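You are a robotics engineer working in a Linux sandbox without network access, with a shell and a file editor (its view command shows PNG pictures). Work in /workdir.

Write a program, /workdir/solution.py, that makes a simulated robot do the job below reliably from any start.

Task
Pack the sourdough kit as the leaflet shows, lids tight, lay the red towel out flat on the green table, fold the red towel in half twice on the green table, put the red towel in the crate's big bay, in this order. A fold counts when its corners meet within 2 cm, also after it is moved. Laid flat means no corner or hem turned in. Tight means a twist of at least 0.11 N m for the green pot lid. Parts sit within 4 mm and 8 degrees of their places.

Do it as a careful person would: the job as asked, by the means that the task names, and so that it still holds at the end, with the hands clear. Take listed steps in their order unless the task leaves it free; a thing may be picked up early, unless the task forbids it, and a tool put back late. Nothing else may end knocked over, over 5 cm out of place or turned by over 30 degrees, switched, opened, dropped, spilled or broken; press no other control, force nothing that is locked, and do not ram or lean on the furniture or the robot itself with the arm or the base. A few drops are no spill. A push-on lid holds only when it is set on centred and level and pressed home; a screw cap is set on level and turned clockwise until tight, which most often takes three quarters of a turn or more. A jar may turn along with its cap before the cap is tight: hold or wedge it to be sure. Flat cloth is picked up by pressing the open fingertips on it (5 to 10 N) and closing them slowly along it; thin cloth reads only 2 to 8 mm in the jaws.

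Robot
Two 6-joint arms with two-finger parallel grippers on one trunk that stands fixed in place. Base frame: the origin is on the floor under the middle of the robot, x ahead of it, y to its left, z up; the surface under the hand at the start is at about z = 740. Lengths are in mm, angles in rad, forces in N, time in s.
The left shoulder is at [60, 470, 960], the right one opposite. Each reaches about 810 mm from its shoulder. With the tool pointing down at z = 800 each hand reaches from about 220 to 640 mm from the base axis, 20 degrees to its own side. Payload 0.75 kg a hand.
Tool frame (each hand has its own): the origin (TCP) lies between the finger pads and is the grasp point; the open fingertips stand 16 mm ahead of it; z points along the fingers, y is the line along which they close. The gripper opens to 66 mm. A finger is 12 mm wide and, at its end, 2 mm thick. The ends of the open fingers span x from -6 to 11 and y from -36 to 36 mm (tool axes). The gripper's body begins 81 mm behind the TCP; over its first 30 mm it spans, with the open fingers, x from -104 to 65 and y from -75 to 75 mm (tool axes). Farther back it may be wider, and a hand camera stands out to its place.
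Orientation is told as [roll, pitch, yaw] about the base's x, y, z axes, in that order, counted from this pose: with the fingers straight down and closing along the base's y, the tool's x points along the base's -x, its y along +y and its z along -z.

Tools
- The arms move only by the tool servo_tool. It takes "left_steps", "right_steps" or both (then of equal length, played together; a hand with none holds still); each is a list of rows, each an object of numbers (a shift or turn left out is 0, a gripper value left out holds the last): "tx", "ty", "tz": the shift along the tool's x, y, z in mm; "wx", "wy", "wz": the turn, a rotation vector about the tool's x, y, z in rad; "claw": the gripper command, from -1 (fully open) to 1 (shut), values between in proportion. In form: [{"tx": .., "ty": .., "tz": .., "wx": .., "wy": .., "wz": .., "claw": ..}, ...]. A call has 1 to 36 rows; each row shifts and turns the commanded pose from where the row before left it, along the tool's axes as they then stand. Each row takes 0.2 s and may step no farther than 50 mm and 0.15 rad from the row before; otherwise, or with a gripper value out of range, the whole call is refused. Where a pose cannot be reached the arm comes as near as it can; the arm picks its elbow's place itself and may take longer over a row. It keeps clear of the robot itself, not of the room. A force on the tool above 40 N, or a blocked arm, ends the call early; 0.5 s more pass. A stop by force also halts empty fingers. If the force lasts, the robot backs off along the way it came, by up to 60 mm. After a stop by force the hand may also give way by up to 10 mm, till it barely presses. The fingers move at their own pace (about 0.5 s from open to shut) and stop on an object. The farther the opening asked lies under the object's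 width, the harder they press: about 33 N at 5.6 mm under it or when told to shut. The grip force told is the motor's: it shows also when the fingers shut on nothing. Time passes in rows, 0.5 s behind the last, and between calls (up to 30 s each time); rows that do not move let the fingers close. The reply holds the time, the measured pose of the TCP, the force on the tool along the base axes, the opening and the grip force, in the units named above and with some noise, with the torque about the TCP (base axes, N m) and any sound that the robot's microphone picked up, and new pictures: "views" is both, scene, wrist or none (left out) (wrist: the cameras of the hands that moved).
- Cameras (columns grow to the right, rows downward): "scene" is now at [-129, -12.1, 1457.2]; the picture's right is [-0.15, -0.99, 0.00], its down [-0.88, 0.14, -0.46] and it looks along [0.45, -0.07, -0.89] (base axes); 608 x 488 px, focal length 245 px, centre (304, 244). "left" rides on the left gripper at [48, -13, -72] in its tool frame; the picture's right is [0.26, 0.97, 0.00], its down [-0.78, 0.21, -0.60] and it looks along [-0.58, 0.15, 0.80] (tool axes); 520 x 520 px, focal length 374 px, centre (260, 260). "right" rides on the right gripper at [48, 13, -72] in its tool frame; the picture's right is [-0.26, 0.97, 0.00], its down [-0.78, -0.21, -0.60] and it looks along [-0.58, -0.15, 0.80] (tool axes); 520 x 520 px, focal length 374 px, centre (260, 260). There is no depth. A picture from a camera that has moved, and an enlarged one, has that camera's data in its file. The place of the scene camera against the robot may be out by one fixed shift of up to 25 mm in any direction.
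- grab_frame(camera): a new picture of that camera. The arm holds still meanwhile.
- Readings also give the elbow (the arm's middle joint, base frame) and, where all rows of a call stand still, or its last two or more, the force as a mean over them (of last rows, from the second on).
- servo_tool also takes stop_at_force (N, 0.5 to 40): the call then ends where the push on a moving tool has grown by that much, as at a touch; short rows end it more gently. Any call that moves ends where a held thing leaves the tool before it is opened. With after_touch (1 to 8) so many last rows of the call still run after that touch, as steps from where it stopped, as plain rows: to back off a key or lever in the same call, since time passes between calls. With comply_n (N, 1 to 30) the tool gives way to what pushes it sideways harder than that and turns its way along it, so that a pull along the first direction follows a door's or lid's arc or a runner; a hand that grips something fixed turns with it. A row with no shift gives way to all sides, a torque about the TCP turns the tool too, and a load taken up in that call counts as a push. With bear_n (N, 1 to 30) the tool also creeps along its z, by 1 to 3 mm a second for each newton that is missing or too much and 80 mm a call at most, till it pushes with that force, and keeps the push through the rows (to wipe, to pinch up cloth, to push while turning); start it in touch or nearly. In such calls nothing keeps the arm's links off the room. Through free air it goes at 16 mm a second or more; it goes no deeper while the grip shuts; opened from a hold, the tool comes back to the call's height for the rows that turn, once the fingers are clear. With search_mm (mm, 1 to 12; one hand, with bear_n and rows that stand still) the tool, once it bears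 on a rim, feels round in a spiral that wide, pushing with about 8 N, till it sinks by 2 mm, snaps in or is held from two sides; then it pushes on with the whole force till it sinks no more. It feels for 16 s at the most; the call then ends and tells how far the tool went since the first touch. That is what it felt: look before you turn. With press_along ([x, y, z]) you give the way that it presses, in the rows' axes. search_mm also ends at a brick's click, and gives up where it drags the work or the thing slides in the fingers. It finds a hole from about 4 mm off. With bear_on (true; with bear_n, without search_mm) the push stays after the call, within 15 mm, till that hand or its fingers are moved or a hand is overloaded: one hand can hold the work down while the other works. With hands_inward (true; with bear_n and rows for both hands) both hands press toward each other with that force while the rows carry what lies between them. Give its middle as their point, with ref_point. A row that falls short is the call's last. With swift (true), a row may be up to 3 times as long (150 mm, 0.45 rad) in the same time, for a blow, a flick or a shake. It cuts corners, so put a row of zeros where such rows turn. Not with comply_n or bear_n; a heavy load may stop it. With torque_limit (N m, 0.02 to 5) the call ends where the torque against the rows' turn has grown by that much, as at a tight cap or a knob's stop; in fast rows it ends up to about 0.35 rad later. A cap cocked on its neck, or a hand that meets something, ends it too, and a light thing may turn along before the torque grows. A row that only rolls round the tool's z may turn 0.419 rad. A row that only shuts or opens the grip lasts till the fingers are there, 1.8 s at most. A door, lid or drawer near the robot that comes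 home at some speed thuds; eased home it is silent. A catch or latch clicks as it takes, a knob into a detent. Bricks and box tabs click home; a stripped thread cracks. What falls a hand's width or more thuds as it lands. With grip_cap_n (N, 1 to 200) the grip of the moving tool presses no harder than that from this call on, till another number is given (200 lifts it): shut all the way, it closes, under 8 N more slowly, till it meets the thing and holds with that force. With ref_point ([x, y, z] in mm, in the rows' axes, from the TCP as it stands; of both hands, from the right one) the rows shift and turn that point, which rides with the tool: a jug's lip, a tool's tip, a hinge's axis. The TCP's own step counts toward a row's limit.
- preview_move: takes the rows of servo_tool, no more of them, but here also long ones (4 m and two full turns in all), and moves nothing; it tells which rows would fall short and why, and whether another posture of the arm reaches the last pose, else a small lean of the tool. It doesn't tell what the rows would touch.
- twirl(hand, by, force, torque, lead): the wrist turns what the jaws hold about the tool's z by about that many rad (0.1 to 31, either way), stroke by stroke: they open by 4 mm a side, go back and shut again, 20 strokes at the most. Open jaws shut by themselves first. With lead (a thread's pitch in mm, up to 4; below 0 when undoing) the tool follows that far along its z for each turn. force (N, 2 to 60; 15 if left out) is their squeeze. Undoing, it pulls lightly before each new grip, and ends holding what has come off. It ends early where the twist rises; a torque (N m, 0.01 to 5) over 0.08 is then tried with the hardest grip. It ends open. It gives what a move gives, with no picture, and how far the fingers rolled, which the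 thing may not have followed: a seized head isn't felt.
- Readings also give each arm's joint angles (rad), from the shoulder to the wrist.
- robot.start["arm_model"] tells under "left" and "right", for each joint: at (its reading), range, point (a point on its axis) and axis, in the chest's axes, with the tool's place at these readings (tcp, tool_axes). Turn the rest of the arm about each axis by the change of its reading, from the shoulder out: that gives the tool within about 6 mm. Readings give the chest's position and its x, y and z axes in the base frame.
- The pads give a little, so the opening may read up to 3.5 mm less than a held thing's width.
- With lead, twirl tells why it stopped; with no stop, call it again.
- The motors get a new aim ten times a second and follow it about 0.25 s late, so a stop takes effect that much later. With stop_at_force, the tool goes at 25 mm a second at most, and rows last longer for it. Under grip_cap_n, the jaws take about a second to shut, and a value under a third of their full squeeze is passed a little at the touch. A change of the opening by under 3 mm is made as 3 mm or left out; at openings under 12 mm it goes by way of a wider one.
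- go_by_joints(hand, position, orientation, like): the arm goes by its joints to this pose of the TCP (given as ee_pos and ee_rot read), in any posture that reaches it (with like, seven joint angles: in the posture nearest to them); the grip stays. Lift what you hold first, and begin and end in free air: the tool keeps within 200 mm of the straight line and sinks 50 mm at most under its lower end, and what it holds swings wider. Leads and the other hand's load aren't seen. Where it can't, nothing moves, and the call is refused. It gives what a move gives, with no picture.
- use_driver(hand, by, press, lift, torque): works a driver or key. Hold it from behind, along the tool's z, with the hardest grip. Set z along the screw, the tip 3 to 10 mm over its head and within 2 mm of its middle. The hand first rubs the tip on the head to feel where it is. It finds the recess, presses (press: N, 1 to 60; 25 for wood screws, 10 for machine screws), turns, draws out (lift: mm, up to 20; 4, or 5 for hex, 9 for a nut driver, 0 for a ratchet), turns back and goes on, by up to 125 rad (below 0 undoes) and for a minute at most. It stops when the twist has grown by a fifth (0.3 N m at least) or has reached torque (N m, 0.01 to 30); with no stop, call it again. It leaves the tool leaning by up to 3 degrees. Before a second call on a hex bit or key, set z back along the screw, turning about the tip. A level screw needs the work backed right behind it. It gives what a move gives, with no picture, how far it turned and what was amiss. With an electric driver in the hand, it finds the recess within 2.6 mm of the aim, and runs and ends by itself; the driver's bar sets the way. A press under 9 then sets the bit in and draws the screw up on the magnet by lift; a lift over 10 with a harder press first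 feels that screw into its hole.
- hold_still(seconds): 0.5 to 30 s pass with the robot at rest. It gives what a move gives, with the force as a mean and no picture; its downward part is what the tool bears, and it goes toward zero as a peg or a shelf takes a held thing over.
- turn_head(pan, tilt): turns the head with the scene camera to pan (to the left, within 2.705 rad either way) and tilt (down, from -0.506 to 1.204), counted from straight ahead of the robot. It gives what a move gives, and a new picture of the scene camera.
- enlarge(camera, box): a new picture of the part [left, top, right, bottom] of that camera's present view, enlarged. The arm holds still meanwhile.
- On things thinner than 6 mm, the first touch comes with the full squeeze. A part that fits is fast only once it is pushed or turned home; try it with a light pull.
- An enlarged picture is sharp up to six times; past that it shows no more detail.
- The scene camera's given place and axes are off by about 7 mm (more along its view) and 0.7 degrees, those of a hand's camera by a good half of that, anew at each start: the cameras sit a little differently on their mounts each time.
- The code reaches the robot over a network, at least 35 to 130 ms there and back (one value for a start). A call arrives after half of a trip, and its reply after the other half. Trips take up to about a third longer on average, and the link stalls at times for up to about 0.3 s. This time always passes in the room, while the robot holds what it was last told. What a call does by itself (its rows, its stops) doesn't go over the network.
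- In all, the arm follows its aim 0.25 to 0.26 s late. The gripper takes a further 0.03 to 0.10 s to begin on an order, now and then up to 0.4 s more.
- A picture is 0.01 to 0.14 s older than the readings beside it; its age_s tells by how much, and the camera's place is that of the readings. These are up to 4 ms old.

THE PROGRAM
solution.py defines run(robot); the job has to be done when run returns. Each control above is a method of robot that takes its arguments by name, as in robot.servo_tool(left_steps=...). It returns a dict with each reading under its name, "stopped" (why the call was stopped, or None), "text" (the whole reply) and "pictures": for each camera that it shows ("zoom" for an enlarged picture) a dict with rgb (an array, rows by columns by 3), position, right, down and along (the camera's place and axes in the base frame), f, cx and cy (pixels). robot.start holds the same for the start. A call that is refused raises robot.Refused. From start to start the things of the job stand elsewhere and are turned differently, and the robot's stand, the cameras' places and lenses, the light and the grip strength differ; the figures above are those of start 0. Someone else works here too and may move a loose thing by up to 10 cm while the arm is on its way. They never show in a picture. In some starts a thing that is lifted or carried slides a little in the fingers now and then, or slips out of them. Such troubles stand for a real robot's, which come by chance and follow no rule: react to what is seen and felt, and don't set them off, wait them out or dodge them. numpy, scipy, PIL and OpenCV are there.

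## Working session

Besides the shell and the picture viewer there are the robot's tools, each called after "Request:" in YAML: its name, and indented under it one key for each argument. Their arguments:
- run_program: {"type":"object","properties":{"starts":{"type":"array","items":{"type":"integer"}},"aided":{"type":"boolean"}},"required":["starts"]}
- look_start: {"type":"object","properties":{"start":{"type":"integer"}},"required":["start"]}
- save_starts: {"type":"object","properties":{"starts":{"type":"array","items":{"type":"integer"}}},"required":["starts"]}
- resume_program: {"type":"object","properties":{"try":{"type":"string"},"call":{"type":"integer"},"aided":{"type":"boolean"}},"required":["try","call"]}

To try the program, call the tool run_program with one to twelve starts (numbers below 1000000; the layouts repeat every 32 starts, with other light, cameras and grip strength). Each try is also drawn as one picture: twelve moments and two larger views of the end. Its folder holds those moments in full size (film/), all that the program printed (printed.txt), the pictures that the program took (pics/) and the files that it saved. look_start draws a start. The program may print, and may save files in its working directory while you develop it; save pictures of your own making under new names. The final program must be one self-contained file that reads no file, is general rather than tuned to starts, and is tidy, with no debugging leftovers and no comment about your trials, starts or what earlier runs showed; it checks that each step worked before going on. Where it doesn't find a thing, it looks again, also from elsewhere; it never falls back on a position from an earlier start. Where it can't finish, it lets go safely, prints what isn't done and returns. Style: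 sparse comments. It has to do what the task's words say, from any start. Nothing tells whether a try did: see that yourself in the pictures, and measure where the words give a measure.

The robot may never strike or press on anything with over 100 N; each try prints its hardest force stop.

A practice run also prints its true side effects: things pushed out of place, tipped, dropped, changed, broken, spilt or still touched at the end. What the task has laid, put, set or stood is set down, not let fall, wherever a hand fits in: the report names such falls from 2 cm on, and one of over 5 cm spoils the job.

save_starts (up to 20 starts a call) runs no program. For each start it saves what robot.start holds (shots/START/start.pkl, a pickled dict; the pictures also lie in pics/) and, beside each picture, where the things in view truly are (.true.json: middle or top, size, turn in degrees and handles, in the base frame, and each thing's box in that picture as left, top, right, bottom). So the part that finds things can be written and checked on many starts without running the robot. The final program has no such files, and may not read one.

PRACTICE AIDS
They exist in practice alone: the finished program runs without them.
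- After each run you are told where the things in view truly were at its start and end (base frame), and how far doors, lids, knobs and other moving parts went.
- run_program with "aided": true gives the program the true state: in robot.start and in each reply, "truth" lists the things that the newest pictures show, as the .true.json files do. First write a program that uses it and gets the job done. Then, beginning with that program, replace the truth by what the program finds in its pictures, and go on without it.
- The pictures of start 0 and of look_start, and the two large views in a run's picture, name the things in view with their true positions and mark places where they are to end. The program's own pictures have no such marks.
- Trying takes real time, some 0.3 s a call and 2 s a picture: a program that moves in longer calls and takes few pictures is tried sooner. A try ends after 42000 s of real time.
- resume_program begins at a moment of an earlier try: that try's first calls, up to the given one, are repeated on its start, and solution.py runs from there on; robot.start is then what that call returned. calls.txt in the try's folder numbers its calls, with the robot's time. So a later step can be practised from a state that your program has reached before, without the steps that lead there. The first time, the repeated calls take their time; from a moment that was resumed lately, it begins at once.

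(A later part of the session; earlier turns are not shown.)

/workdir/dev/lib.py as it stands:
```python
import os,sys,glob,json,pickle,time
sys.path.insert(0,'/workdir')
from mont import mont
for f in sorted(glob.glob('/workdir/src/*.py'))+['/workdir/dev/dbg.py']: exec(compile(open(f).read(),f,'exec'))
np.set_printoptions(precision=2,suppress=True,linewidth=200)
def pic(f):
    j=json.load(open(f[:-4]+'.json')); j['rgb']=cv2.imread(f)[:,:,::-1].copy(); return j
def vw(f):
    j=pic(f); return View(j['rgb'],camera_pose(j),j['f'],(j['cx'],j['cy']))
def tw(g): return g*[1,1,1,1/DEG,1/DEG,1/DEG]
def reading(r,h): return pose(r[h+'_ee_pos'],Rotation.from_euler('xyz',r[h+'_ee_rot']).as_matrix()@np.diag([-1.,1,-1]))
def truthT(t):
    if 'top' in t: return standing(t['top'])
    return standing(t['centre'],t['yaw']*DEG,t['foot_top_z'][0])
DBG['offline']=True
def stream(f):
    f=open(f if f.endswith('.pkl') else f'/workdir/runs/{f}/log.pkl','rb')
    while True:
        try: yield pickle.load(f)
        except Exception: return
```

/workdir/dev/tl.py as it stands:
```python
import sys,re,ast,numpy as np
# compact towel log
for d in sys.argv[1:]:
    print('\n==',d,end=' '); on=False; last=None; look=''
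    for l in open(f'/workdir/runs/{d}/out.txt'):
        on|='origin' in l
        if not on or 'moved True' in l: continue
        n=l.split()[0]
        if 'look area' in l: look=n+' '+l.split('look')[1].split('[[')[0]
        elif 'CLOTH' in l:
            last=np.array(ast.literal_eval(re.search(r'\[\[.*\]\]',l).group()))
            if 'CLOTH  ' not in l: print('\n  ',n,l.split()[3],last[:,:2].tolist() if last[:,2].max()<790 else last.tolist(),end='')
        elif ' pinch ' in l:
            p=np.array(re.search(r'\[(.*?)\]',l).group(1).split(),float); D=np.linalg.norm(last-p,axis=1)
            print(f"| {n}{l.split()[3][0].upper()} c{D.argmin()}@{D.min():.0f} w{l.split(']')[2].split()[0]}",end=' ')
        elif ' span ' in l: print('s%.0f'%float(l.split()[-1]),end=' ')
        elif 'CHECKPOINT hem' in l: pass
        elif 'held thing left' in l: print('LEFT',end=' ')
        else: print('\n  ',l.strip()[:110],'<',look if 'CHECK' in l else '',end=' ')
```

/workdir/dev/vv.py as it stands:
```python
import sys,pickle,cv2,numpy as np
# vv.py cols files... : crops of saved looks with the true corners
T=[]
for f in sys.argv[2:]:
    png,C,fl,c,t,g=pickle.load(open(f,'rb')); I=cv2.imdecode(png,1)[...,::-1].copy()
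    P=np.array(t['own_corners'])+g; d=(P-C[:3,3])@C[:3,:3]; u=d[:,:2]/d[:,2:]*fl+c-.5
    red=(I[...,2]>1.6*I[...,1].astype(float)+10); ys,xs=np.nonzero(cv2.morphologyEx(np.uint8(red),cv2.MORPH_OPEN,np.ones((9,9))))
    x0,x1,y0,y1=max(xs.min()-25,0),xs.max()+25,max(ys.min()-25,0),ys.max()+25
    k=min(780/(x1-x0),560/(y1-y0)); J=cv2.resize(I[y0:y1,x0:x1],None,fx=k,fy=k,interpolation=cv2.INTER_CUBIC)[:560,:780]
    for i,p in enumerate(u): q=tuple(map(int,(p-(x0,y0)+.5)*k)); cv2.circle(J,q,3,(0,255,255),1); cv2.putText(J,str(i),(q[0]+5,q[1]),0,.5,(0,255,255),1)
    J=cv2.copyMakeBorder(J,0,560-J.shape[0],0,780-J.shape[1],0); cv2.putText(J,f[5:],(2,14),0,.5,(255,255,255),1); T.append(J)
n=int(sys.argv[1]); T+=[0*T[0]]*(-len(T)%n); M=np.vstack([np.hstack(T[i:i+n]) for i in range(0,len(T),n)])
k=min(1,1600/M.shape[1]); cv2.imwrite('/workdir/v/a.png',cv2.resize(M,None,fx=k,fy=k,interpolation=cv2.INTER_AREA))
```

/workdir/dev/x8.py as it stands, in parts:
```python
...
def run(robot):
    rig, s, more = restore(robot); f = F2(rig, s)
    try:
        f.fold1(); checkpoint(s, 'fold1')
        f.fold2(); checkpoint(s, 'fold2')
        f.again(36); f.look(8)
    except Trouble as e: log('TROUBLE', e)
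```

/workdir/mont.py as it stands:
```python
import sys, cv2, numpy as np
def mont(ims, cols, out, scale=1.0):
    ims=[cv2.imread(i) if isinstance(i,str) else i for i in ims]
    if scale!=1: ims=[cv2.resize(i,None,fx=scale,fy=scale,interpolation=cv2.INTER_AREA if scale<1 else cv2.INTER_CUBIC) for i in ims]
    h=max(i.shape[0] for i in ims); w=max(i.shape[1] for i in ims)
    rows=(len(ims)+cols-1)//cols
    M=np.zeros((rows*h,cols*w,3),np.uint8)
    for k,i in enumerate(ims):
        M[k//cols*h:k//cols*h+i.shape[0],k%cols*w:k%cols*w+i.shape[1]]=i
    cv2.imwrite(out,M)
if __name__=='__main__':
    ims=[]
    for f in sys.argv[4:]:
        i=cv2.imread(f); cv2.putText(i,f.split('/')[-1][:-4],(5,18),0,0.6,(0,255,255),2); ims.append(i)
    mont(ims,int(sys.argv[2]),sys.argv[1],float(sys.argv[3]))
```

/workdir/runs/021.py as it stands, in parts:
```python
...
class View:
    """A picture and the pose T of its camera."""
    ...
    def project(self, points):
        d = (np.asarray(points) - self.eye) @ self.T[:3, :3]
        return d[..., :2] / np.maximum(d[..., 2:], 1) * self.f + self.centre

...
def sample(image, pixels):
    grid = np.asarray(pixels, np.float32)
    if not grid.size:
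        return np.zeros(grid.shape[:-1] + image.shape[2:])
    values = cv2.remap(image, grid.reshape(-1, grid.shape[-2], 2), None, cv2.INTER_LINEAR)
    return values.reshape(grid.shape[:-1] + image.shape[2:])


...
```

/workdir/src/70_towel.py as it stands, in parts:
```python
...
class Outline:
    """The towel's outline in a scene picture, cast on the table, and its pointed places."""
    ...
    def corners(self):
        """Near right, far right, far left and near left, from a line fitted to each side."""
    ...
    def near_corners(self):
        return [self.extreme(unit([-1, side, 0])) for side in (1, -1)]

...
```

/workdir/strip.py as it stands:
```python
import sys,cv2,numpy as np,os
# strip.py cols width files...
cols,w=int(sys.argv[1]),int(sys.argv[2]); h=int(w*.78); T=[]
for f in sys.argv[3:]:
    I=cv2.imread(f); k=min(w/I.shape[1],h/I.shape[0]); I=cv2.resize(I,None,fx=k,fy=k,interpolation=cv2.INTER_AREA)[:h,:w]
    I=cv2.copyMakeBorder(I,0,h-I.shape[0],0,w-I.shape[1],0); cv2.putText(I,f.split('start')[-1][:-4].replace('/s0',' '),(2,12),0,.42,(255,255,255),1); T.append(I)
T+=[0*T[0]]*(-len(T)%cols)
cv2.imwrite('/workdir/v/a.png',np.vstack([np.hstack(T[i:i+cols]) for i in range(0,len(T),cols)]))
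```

```bash
cd /workdir && python3 strip.py 4 400 runs/023_start1/s00{03,14,16,21,26,27,28,35,37,42}*.jpg runs/024_start10/s002[13]*.jpg
```

```text
[ WARN:0@0.028] global loadsave.cpp:275 findDecoder imread_('runs/023_start1/s0028*.jpg'): can't open/read file: check file path/integrity
Traceback (most recent call last):
  File "/workdir/strip.py", line 5, in <module>
    I=cv2.imread(f); k=min(w/I.shape[1],h/I.shape[0]); I=cv2.resize(I,None,fx=k,fy=k,interpolation=cv2.INTER_AREA)[:h,:w]
                             ^^^^^^^
AttributeError: 'NoneType' object has no attribute 'shape'
```

View /workdir/v/a.png

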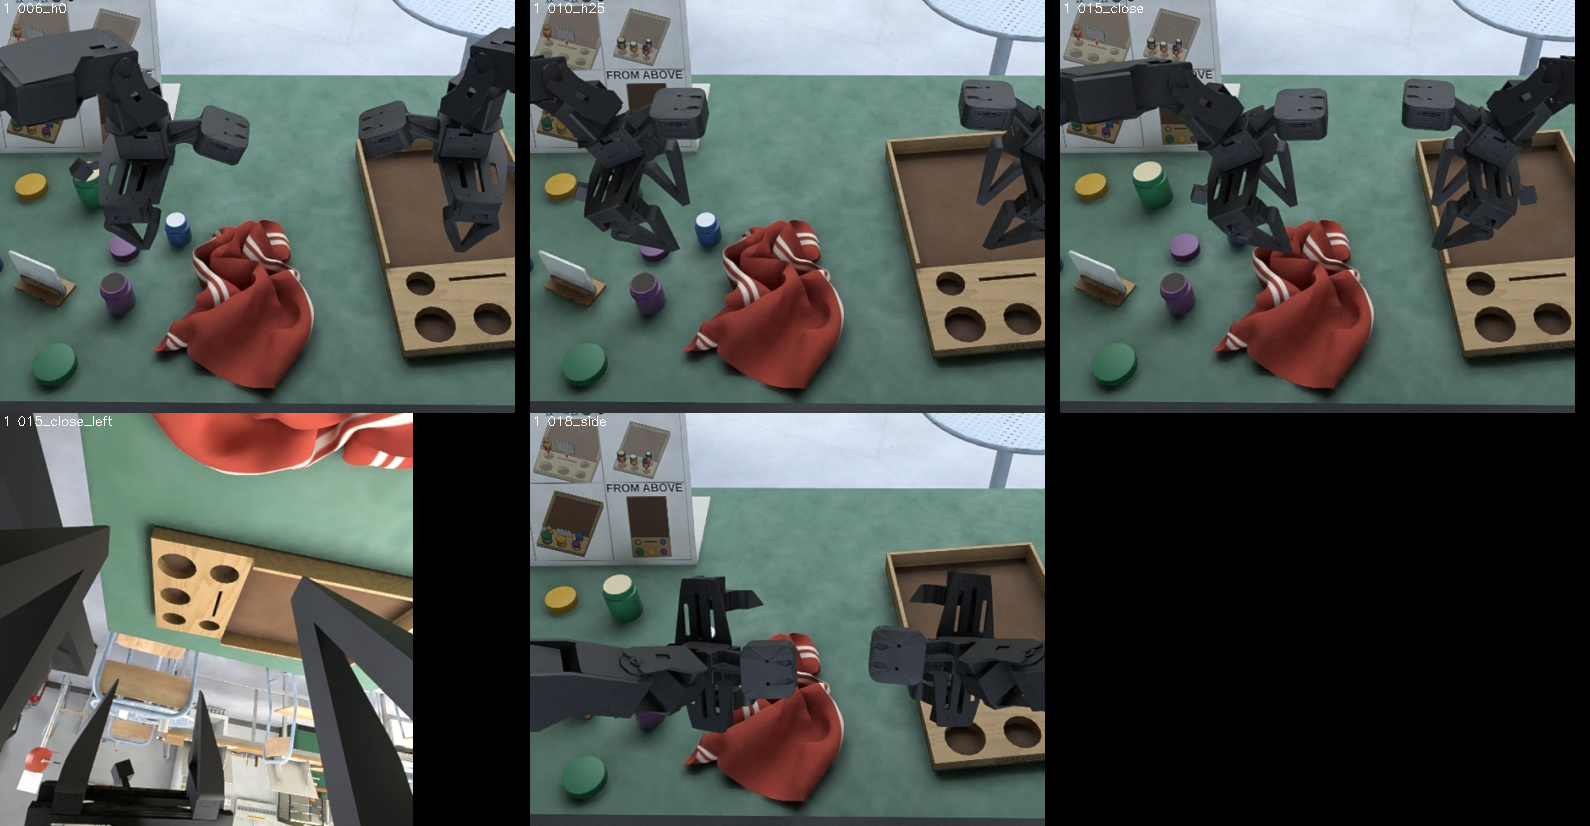

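```bash
cd /workdir && ls runs/023_start1/s*.jpg | head -12 | tr '\n' ' '; python3 strip.py 4 400 $(ls runs/023_start1/s*.jpg | head -10) runs/024_start10/s002[13]*.jpg; grep swept runs/023_start1/out.txt | head -12 | cut -c1-220
```

```text
runs/023_start1/s0003_look.jpg runs/023_start1/s0014_hung.jpg runs/023_start1/s0016_laid.jpg runs/023_start1/s0021_look.jpg runs/023_start1/s0026_bear.jpg runs/023_start1/s0026_bear_left.jpg runs/023_start1/s0027_bear_right.jpg runs/023_start1/s0035_hung.jpg runs/023_start1/s0037_laid.jpg runs/023_start1/s0042_look.jpg runs/023_start1/s0048_bear.jpg runs/023_start1/s0048_bear_left.jpg 10 326s   swept True [('left', array([ 1.7, -1.9, -0.6]), 2.3, 0, [0.8, -1.2, -4.6]), ('right', array([1.3, 0.2, 0.5]), 2.3, 0, [-1.1, -1.1, -4.0])]
11 329s   swept True [('left', array([ 1.7, -2.5,  1.3]), 2.3, 0, [6.7, -4.1, -0.7]), ('right', array([-0.3,  1.7,  1.8]), 2.3, 21, [-10.9, -9.2, -2.5])]
12 330s   swept True [('left', array([ 1.5, -3.3,  1.2]), 2.3, 0, [6.4, -4.6, -0.9]), ('right', array([-2.6,  4.9,  2.4]), 2.3, 19, [-11.5, -11.2, -3.5])]
13 332s   swept True [('left', array([ 2. , -1.8,  1.9]), 2.3, 0, [-6.8, 2.4, -0.8]), ('right', array([-1.3,  3.5,  3.1]), 2.3, 36, [-9.8, -7.7, -0.6])]
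15 335s   swept True [('left', array([ 1.1, -0.6,  3. ]), 2.3, 0, [1.7, -0.7, 2.7]), ('right', array([-0.3,  2.2,  2.9]), 2.3, 0, [7.2, 9.6, -3.8])]
31 376s   swept True [('left', array([ 1.3,  0.3, -0.1]), 2.3, 13, [11.1, -9.0, 2.3]), ('right', array([ 0.8, -0.2, -1.6]), 2.0, 31, [-1.1, 0.0, -3.6])]
32 380s   swept True [('left', array([ 0.8, -2. ,  1.2]), 2.3, 20, [7.1, -4.8, 0.2]), ('right', array([-1.4,  2.1,  0.2]), 2.0, 30, [-11.7, -11.3, -3.8])]
33 380s   swept True [('left', array([-0.8, -5.2,  0.1]), 2.3, 20, [7.0, -6.8, 0.4]), ('right', array([-2.5,  4.9, -0.1]), 2.0, 30, [11.0, 15.1, 1.8])]
34 382s   swept True [('left', array([ 0.2, -3.1,  1.4]), 2.3, 20, [-8.0, 2.9, -1.9]), ('right', array([-1.5,  3.1,  1.7]), 2.0, 42, [1.7, 3.0, 2.9])]
36 386s   swept True [('left', array([ 2. , -0.3,  1.3]), 2.3, 20, [1.7, -1.5, 2.8]), ('right', array([0.3, 2. , 1.1]), 2.0, 27, [3.3, 6.8, -3.9])]
54 432s   swept True [('left', array([ 0.3,  0.4, -1. ]), 0.0, 20, [0.3, 0.0, -3.9]), ('right', array([ 3.5,  1. , -3.3]), 2.6, 27, [0.2, 0.3, -3.7])]
55 434s   swept True [('left', array([-1.1,  2.1,  1.1]), 0.0, 20, [-6.3, 3.9, -1.7]), ('right', array([ 4.7,  2.2, -1.5]), 2.6, 27, [10.1, 7.0, 0.8])]
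```

View /workdir/v/a.png

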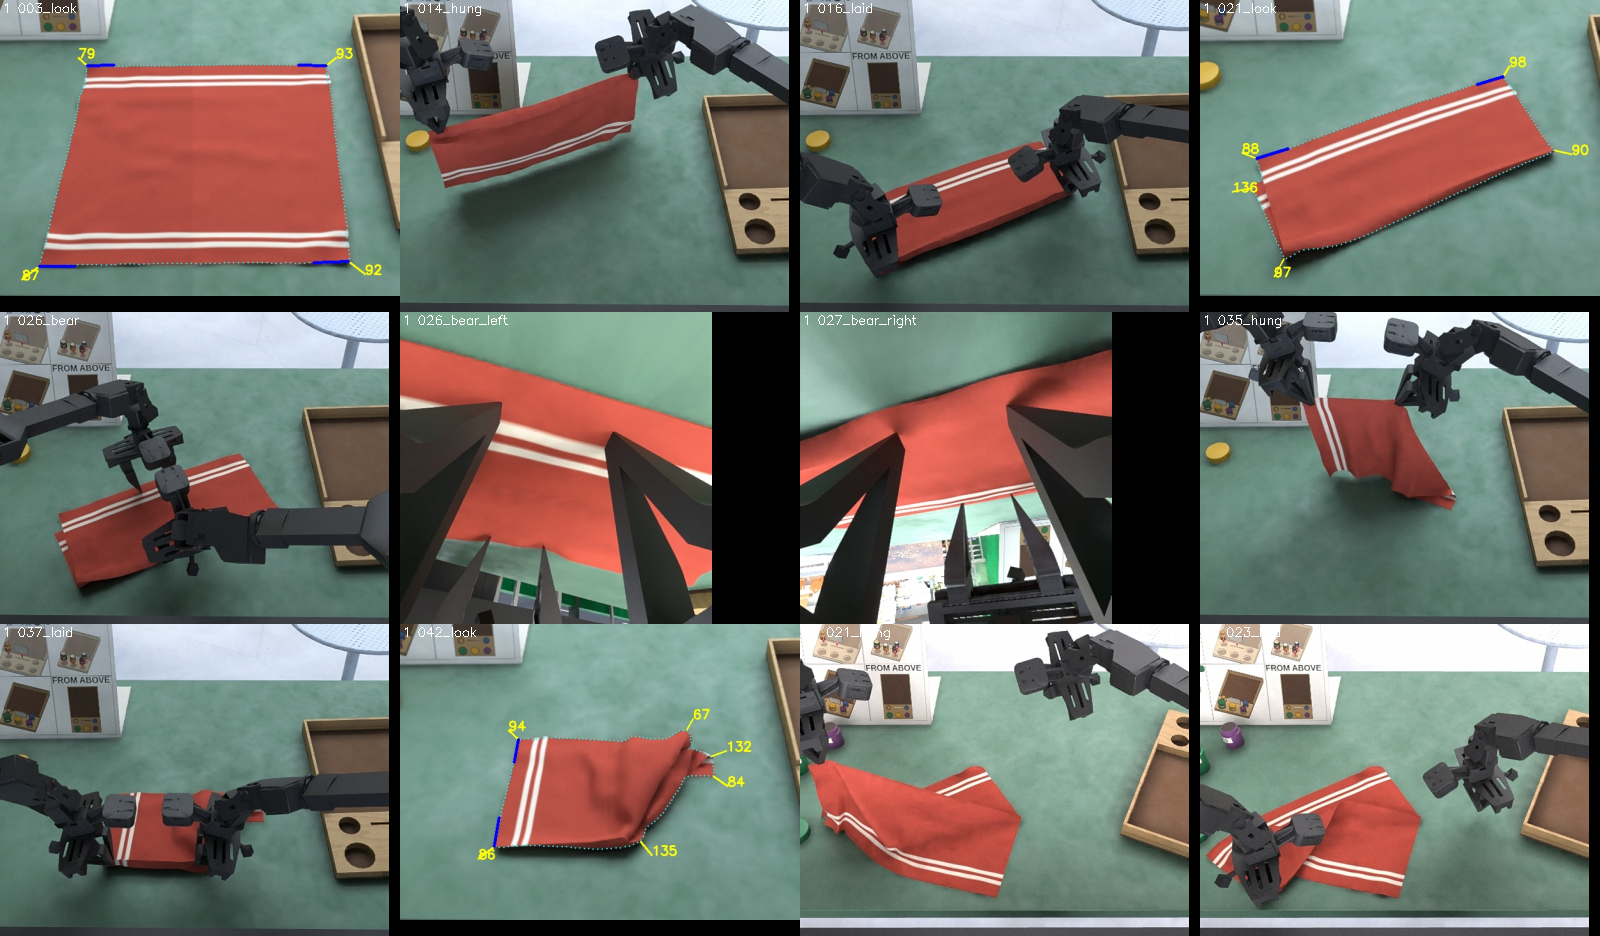

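```bash
cd /workdir && python3 dev/tl.py 021_start0 021_start2 021_start22 021_start5 | cut -c1-520; for s in 0 2 22; do grep -A3 " span " runs/021_start$s/out.txt >/dev/null; done; python3 - <<'E'
import re,subprocess
fs=[]
for s in (0,2,22):
    L=open(f'/workdir/runs/021_start{s}/out.txt').read().splitlines(); sp=None; k=0
    for l in L:
        if ' span ' in l: sp=float(l.split()[-1])
        if 'look area' in l and sp:
            if k<8: fs.append(f'runs/021_start{s}/s{int(l.split()[0]):04d}_look.jpg')
            sp=None; k+=1
subprocess.run(['python3','strip.py','6','265']+fs)
E
```

```text
== 021_start0 
   87 178s origin [268.  66. 740.] [np.int64(45), np.int64(0), np.int64(90)] (0, 0, 6) <  | 94L c3@26 w2.5 | 106R c1@9 w4.0 s336 | 127L c0@48 w2.2 s269 | 147R c3@43 w2.2 s330 | 167L c1@28 w2.2 s425 | 186R c0@29 w2.5 s299 | 205L c0@44 w2.5 s487 | 227R c3@46 w2.9 s358 | 244L c1@10 w2.2 s407 | 262R c2@45 w2.2 s302 | 281L c0@40 w2.2 s476 
   300 578s   ! servo_tool {'right hand out of reach, approached as far as the arm can': 'row 5 (row 5: joint 2 a <  | 302R c3@25 w1.8 
   302 581s TROUBLE the towel does not lie flat <  
== 021_start2 
   123 235s origin [268.   73.5 740. ] [np.int64(90), np.int64(45), np.int64(0)] (0, 0, 6) <  | 130L c3@39 w2.9 | 142R c1@37 w2.6 s353 | 162L c0@36 w2.3 s279 | 183R c3@35 w2.6 s327 | 203L c1@48 w2.0 s383 | 222R c0@5 w3.2 s260 
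   236 440s TROUBLE the towel cannot be reached <  | 251L c1@16 w4.6 s250 
   270 505s   ! servo_tool {'right hand out of reach, approached as far as the arm can': 'row 4 (row 4: joint 2 a <  | 272R c3@24 w3.5 s354 | 292L c0@55 w3.8 s300 
   311 581s   ! servo_tool {'right hand out of reach, approached as far as the arm can': 'row 5 (row 5: joint 2 a <  | 313R c3@76 w2.0 s331 | 336L c1@25 w2.3 
   336 622s TROUBLE the towel does not lie flat <  
== 021_start22 
   105 231s origin [268.  30. 740.] [np.int64(0), np.int64(90), np.int64(45)] (0, 0, -8) <  | 112R c3@19 w2.5 LEFT | 125L c1@56 w7.3 s394 
   148 314s   ! servo_tool {'right hand out of reach, approached as far as the arm can': 'row 4 (row 4: joint 2 a <  | 150R c0@43 w0.0 
   160 339s   ! servo_tool {'right hand out of reach, approached as far as the arm can': 'row 4 (row 4: joint 2 a <  | 162R c0@48 w2.0 s294 | 181L c2@19 w2.2 s496 | 204L c3@37 w2.8 s348 | 222R c1@94 w2.2 s429 | 242R c2@15 w2.5 s325 | 260L c1@49 w2.8 s212 | 279R c3@35 w4.8 s378 | 303L c0@33 w2.2 s312 | 321R c2@43 w3.6 s499 | 349L c1@40 w7.0 
   349 682s TROUBLE the towel does not lie flat <  
== 021_start5 
   103 210s origin [268.  30. 740.] [np.int64(0), np.int64(90), np.int64(45)] (0, 0, 6) <  | 110R c3@37 w2.6 
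   121 245s   ! servo_tool {'left hand out of reach, approached as far as the arm can': 'row 5 (row 5: joint 2 at <  | 123L c1@27 w2.3 s333 
   141 281s   ! servo_tool {'right hand out of reach, approached as far as the arm can': 'row 3 (row 3: joint 2 a <  | 143R c0@55 w0.0 
   153 304s   ! servo_tool {'right hand out of reach, approached as far as the arm can': 'row 3 (row 3: joint 2 a <  | 155R c0@79 w0.0 
   165 327s   ! servo_tool {'right hand out of reach, approached as far as the arm can': 'row 2 (row 2: joint 2 a <  | 167R c2@92 w0.0 
   171 341s TROUBLE the fingers miss the towel <  
   184 365s   ! servo_tool {'right hand out of reach, approached as far as the arm can': 'row 3 (row 3: joint 2 a <  | 186R c3@6 w3.0 s250 | 204L c2@22 w3.0 s333 | 227R c1@30 w2.6 s351 
   239 465s SLANT 0 <  | 245L c3@24 w2.6 | 245R c0@35 w2.3 s307 | 264L c3@7 w8.2 | 264R c0@30 w2.6 s319 
   275 532s SLANT 90 <  | 281L c2@23 w2.6 | 281R c1@27 w2.6 s356 
   291 564s CHECKPOINT flat < 291  area 1.011 flaw 6.7 [392.6 346.6 393.7 355.8]  | 297L c2@167 w2.3 | 297R c1@164 w2.3 s365 
   302 laidA [[492, -168], [467, -174], [479, 222], [481, 217]]
   304 hung [[512, -172], [483, -173], [495, 217], [522, 205]]
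   306 laidB [[491, -171], [468, -175], [481, 221], [482, 216]]
   309 607s CHECKPOINT fold1 < 293  area 1.011 flaw 6.7 [392.6 346.6 393.6 355.8]  | 316L c3@208 w2.6 
   320 laidA [[479, 89], [456, 127], [471, 156], [467, 168]]
   322 hung [[462, 124], [435, 152], [452, 160], [457, 186]]
   324 laidB [[476, 61], [455, 131], [479, 151], [477, 165]]
   327 651s CHECKPOINT fold2 < 311  area 0.508 flaw 8.3 [395.9 181.4 393.7 171.1]  
   333 660s   ! servo_tool {'right hand out of reach, approached as far as the arm can': 'row 6 (row 6: joint 2 a <  | 335R c0@100 w8.2 
   335 662s stow 0.05693535975950681 [ 0. -1.  0.] [ 528.6 -529.9  745. ] <  
   337 carry [[503, -3, 810], [472, 23, 866], [495, 39, 869], [483, 60, 873]]
   340 bay [[614, -413], [564, -422], [604, -387], [601, -382]]
   345 681s   TRUE crate [478.0, -492.0, 758.0] tilt 0 yaw -89.0 est-true [ 0.6 -1.5  0. ] tilt 0.0 yaw -89.2 {} <  
```

View /workdir/v/a.png

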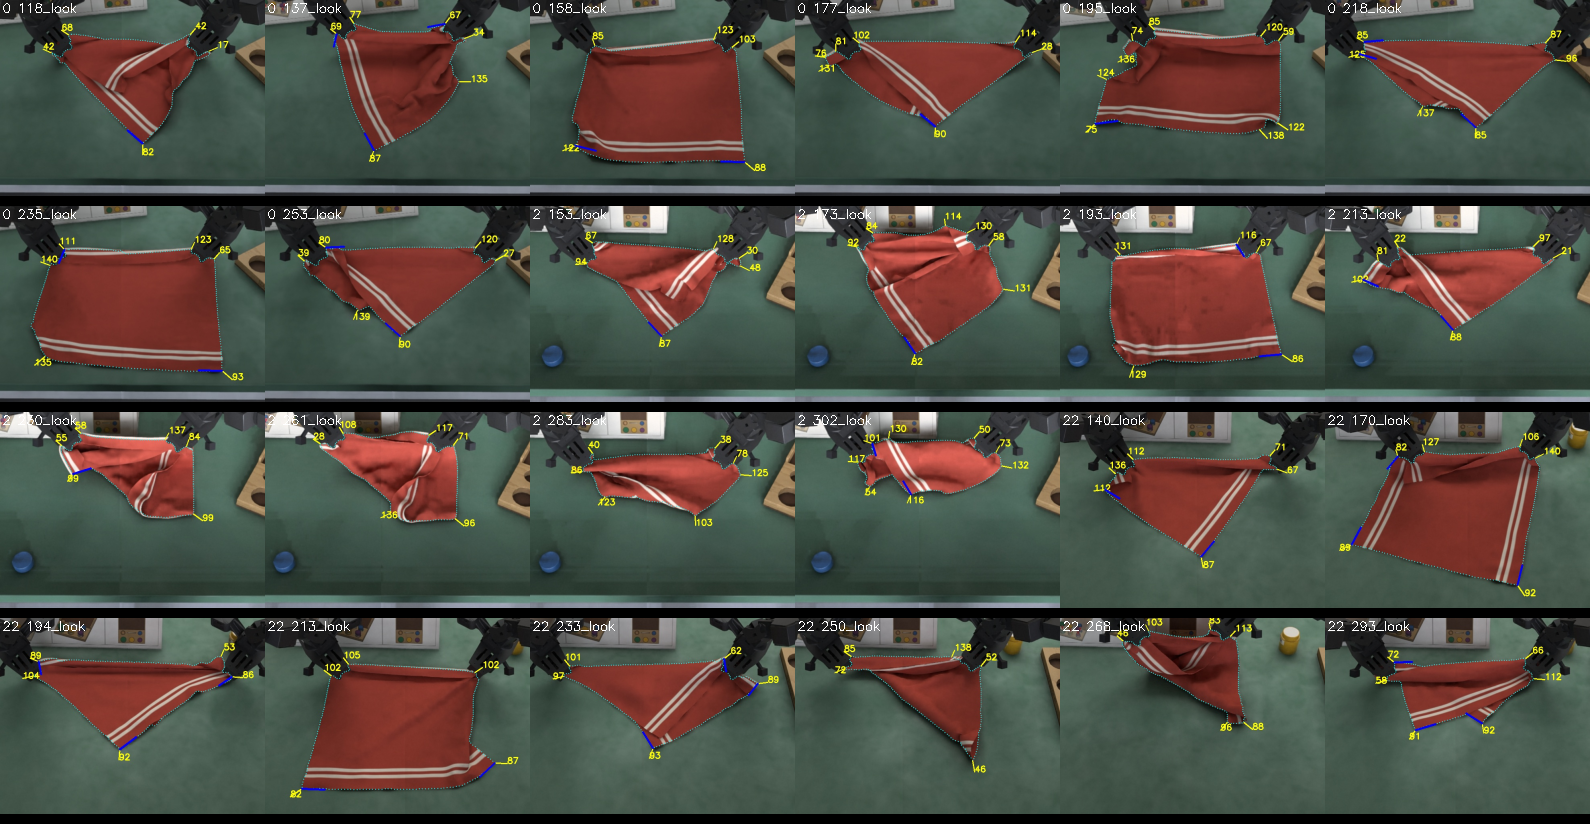

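```bash
cd /workdir && cat > dev/t24.py <<'E'
exec(open('/workdir/dev/lib.py').read())
import re
def load(f):
    png,C,fl,c,t,g=pickle.load(open(f,'rb')); return View(cv2.imdecode(png,1),C,fl,c),t,g
if __name__=='__main__':
  for d in sorted(glob.glob('runs/021_start*')):
    sp=None; print(d[9:],end=': ')
    for l in open(d+'/out.txt'):
        if ' span ' in l: sp=float(l.split()[-1])
        if 'CHECKPOINT flat' in l: break
        if 'SLANT' in l: print('LAY',end=' ')
        if 'look area' in l and sp:
            n=int(l.split()[0]); v,t,g=load(f'{d}/v{n:04d}.pkl'); o=Outline(v); a,b=o.near_corners()
            print(f'{n}[s{sp:.0f} A{o.area:.2f} x{o.points[:,0].min():.0f} h{a.point[1]-b.point[1]:.0f}]',end=' '); sp=None
    print()
E
python3 dev/t24.py
```

```text
start0: 118[s336 A0.44 x337 h0] 137[s269 A0.53 x321 h111] 158[s330 A0.78 x293 h332] 177[s425 A0.51 x377 h474] 195[s299 A0.73 x359 h376] 218[s487 A0.51 x376 h281] 235[s358 A0.86 x287 h343] 253[s407 A0.49 x368 h415] 271[s302 A0.90 x324 h391] 292[s476 A0.48 x407 h462] 
start1: 125[s435 A0.53 x352 h236] 141[s333 A0.65 x317 h369] LAY 162[s322 A1.01 x261 h392] 
start10: 134[s469 A0.54 x361 h202] 152[s338 A0.91 x292 h390] LAY 172[s303 A1.03 x267 h398] 
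start11: 125[s432 A0.54 x375 h255] 142[s308 A0.77 x354 h342] 164[s398 A0.47 x402 h444] 182[s278 A0.69 x386 h361] LAY 204[s362 A0.89 x288 h388] 217[s306 A0.71 x397 h379] LAY 250[s311 A1.00 x275 h387] 263[s345 A0.84 x327 h357] LAY 283[s270 A0.96 x243 h364] 318[s304 A0.67 x418 h396] LAY 338[s372 A0.79 x321 h401] 350[s287 A0.34 x469 h267] 370[s238 A0.34 x498 h214] 
start15: 138[s351 A0.35 x435 h343] 162[s321 A0.28 x453 h261] 181[s321 A0.29 x456 h323] 202[s313 A0.21 x554 h333] 220[s298 A0.26 x487 h339] 240[s304 A0.22 x521 h332] 260[s367 A0.43 x404 h341] 280[s409 A0.43 x409 h328] 299[s372 A0.79 x307 h347] 319[s480 A0.51 x387 h485] 
start2: 153[s353 A0.40 x369 h68] 173[s279 A0.61 x328 h162] 193[s327 A0.79 x299 h292] 213[s383 A0.43 x384 h448] 230[s260 A0.40 x432 h281] 261[s250 A0.45 x421 h142] 283[s354 A0.35 x437 h250] 302[s300 A0.34 x497 h290] 326[s331 A0.42 x417 h244] 
start22: 140[s394 A0.48 x334 h208] 170[s294 A0.81 x271 h339] 194[s496 A0.50 x366 h476] 213[s348 A0.80 x274 h378] 233[s429 A0.46 x369 h439] 250[s325 A0.35 x339 h291] 268[s212 A0.37 x430 h246] 293[s378 A0.35 x414 h250] 311[s312 A0.61 x340 h311] 338[s499 A0.49 x380 h478] 
start25: 137[s353 A0.53 x328 h246] 157[s341 A0.64 x291 h302] 179[s421 A0.50 x392 h344] 197[s341 A0.41 x353 h265] 
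start3: 134[s387 A0.49 x382 h250] 152[s299 A0.77 x330 h375] LAY 174[s307 A1.02 x262 h396] 
start4: 134[s344 A0.25 x515 h367] 152[s340 A0.35 x490 h392] LAY 193[s379 A0.46 x389 h363] 211[s256 A0.72 x318 h342] 235[s442 A0.52 x349 h56] 252[s343 A0.62 x299 h257] 272[s362 A0.51 x325 h257] 303[s315 A0.56 x340 h229] 
start5: 133[s333 A0.49 x371 h260] 194[s250 A0.54 x394 h154] 218[s333 A0.51 x324 h107] 236[s351 A0.85 x303 h393] LAY 257[s307 A0.94 x258 h358] 271[s319 A0.83 x324 h387] LAY 291[s356 A1.01 x264 h392] 
start8: 135[s439 A0.46 x392 h347] 154[s344 A0.88 x293 h394] LAY 174[s377 A1.00 x260 h392] 187[s343 A0.86 x300 h384] 207[s453 A0.50 x371 h224] 225[s339 A0.88 x292 h392] LAY 245[s312 A1.01 x264 h394] 259[s365 A0.82 x305 h372] 280[s428 A0.48 x382 h470] 300[s279 A0.74 x328 h304] 326[s493 A0.54 x379 h461] 345[s340 A0.69 x330 h365] LAY 367[s308 A0.88 x242 h382] 
```

```bash
cd /workdir && python3 dev/vv.py 4 runs/021_start11/v0{142,182,204,217,250,263,283,318}.pkl runs/021_start8/v0{174,187,245,259}.pkl; python3 dev/tl.py 021_start11 | cut -c1-400
```

```text
== 021_start11 
   93 177s origin [292.4  76.6 740. ] [np.int64(90), np.int64(45), np.int64(0)] (0, 0, -8) <  | 100L c3@28 w3.0 | 112R c1@23 w2.5 s432 | 134L c2@21 w2.5 s308 | 152R c0@74 w2.2 s398 | 173L c3@22 w2.0 s278 
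   186 355s SLANT 90 <  | 192L c2@11 w3.0 | 192R c1@11 w2.2 s362 | 210L c2@37 w4.0 | 210R c1@10 w2.2 s306 
   221 428s SLANT 45 <  | 227L c3@29 w2.0 | 227R c0@33 w0.0 | 238L c3@36 w2.5 | 238R c0@37 w3.0 s311 | 256L c3@26 w2.5 | 256R c0@26 w2.2 s345 
   266 525s SLANT 0 <  | 272L c2@27 w2.0 | 272R c1@32 w2.8 s270 | 289L c2@14 w2.5 | 289R c1@58 w0.0 | 300L c2@27 w2.5 | 300R c1@71 w0.0 | 311L c2@49 w1.8 | 311R c1@84 w2.2 s304 
   322 643s SLANT 90 <  | 328L c3@5 w2.2 | 328R c0@16 w3.0 s372 | 344L c3@67 w3.5 | 344R c0@45 w3.2 s287 
   359 721s   ! servo_tool {'left hand out of reach, approached as far as the arm can': 'row 4 (row 4: joint 2 at <  | 361L c2@151 w3.5 s238 
   376 754s TROUBLE the towel cannot be reached <  
   386 771s TROUBLE the towel cannot be reached <  
   389 776s TROUBLE the towel does not lie flat <  
```

View /workdir/v/a.png

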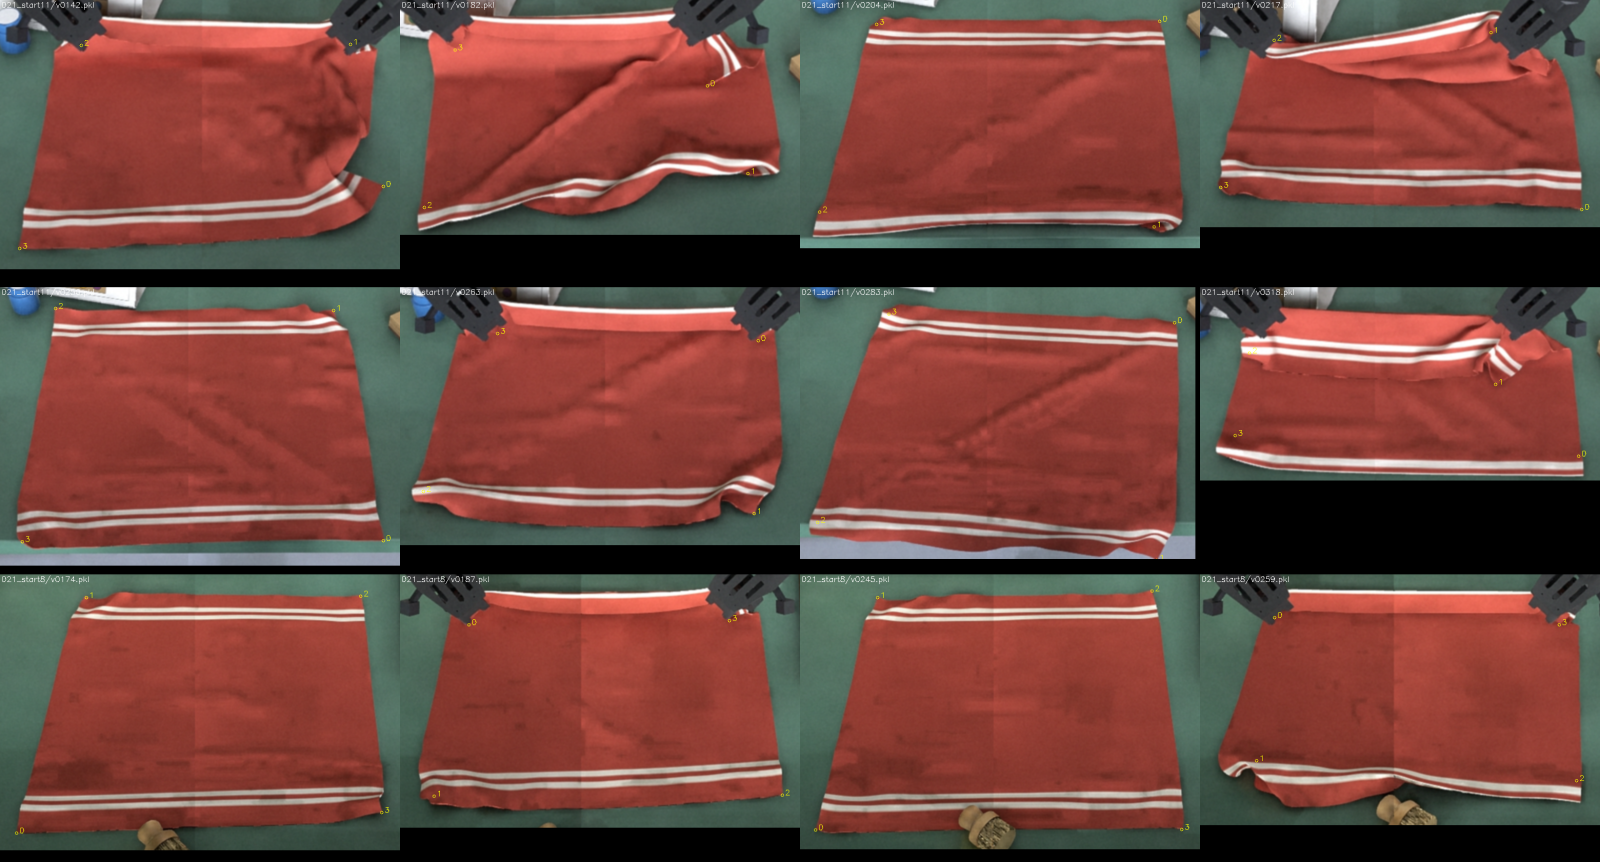

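```bash
cd /workdir && cat > dev/t25.py <<'E'
__name__='x'; exec(open('/workdir/dev/t24.py').read())
# stripe offsets on flat towels
for f in ['021_start1/v0162','021_start3/v0174','021_start5/v0291','021_start10/v0172','021_start8/v0245','021_start11/v0250']:
    v,t,g=load(f'runs/{f}.pkl'); o=Outline(v); c=o.corners()
    for a,b,w in ((c[0],c[3],X),(c[1],c[2],-X)):
        d=np.arange(-6,80,2.); P=np.linspace(a,b,22)[1:-1,None]+d[:,None]*w
        prof=sample(v.chroma[...,0].copy(),v.project(P)); 
        m=np.median(prof,0); print(f[4:12],''.join('%x'%int(np.clip(x*10+3,0,15)) for x in m), np.round((sample(o.stripes,v.project(P))*d).sum(1)/(sample(o.stripes,v.project(P)).sum(1)+1e-6)).astype(int)[::3], '%.1f'%(2*sample(o.stripes,v.project(P)).sum(1).mean()))
E
python3 dev/t25.py
```

```text
start1/v 0028abbbbbbbba633359a743349abbbbbbbbbbbbbbb [33 32 34 34 34 33 33] 17.7
start1/v 0258aaaaaaaaa964334797433479aaaaaaaaaaaaaab [32 33 34 33 34 34 35] 20.3
start3/v 0028bbbbbbbbbba63337ba63337abbbbbbbbbbbbbbb [36 35 35 34 35 36 36] 14.7
start3/v 0148bbbbbbbbb96434689643359bbbbbbbbbbbbbbbc [32 32 35 33 33 33 36] 19.1
start5/v 0038bbbbbbbbbbb743347b95335abbbbbbbbbbbbbbb [32 35 37 36 35 34 36] 16.3
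start5/v 0148abbbbbbbbb854347a964347abbbbbbbbbbbbbbb [33 34 34 34 35 34 37] 18.0
start10/ 0028abbbbbbbbb953337a953336abbbbbbbbbbbbbbb [34 35 35 35 35 35 35] 18.5
start10/ 0148abbbbbbbba85323588533359abbbbbbbbbbbbbb [35 36 36 36 35 33 33] 20.3
start8/v 47bbbbbbbbbb953347a84347bbbbbbbbbbbbbbbbbbb [32 30 31 30 29 28 27] 16.0
start8/v 0137abbbbbbbbb9643469954346abbbbbbbbbbbbbbb [34 35 34 34 34 34 31] 18.3
start11/ 0027bbbbbbbbbb84335995336abbbbbbbbbbbbbbbbb [31 32 33 33 33 31 32] 15.9
start11/ 0147abbbbbbbba85434589643458abbbbbbbbbbbbbb [30 35 34 35 34 36 38] 19.5
```

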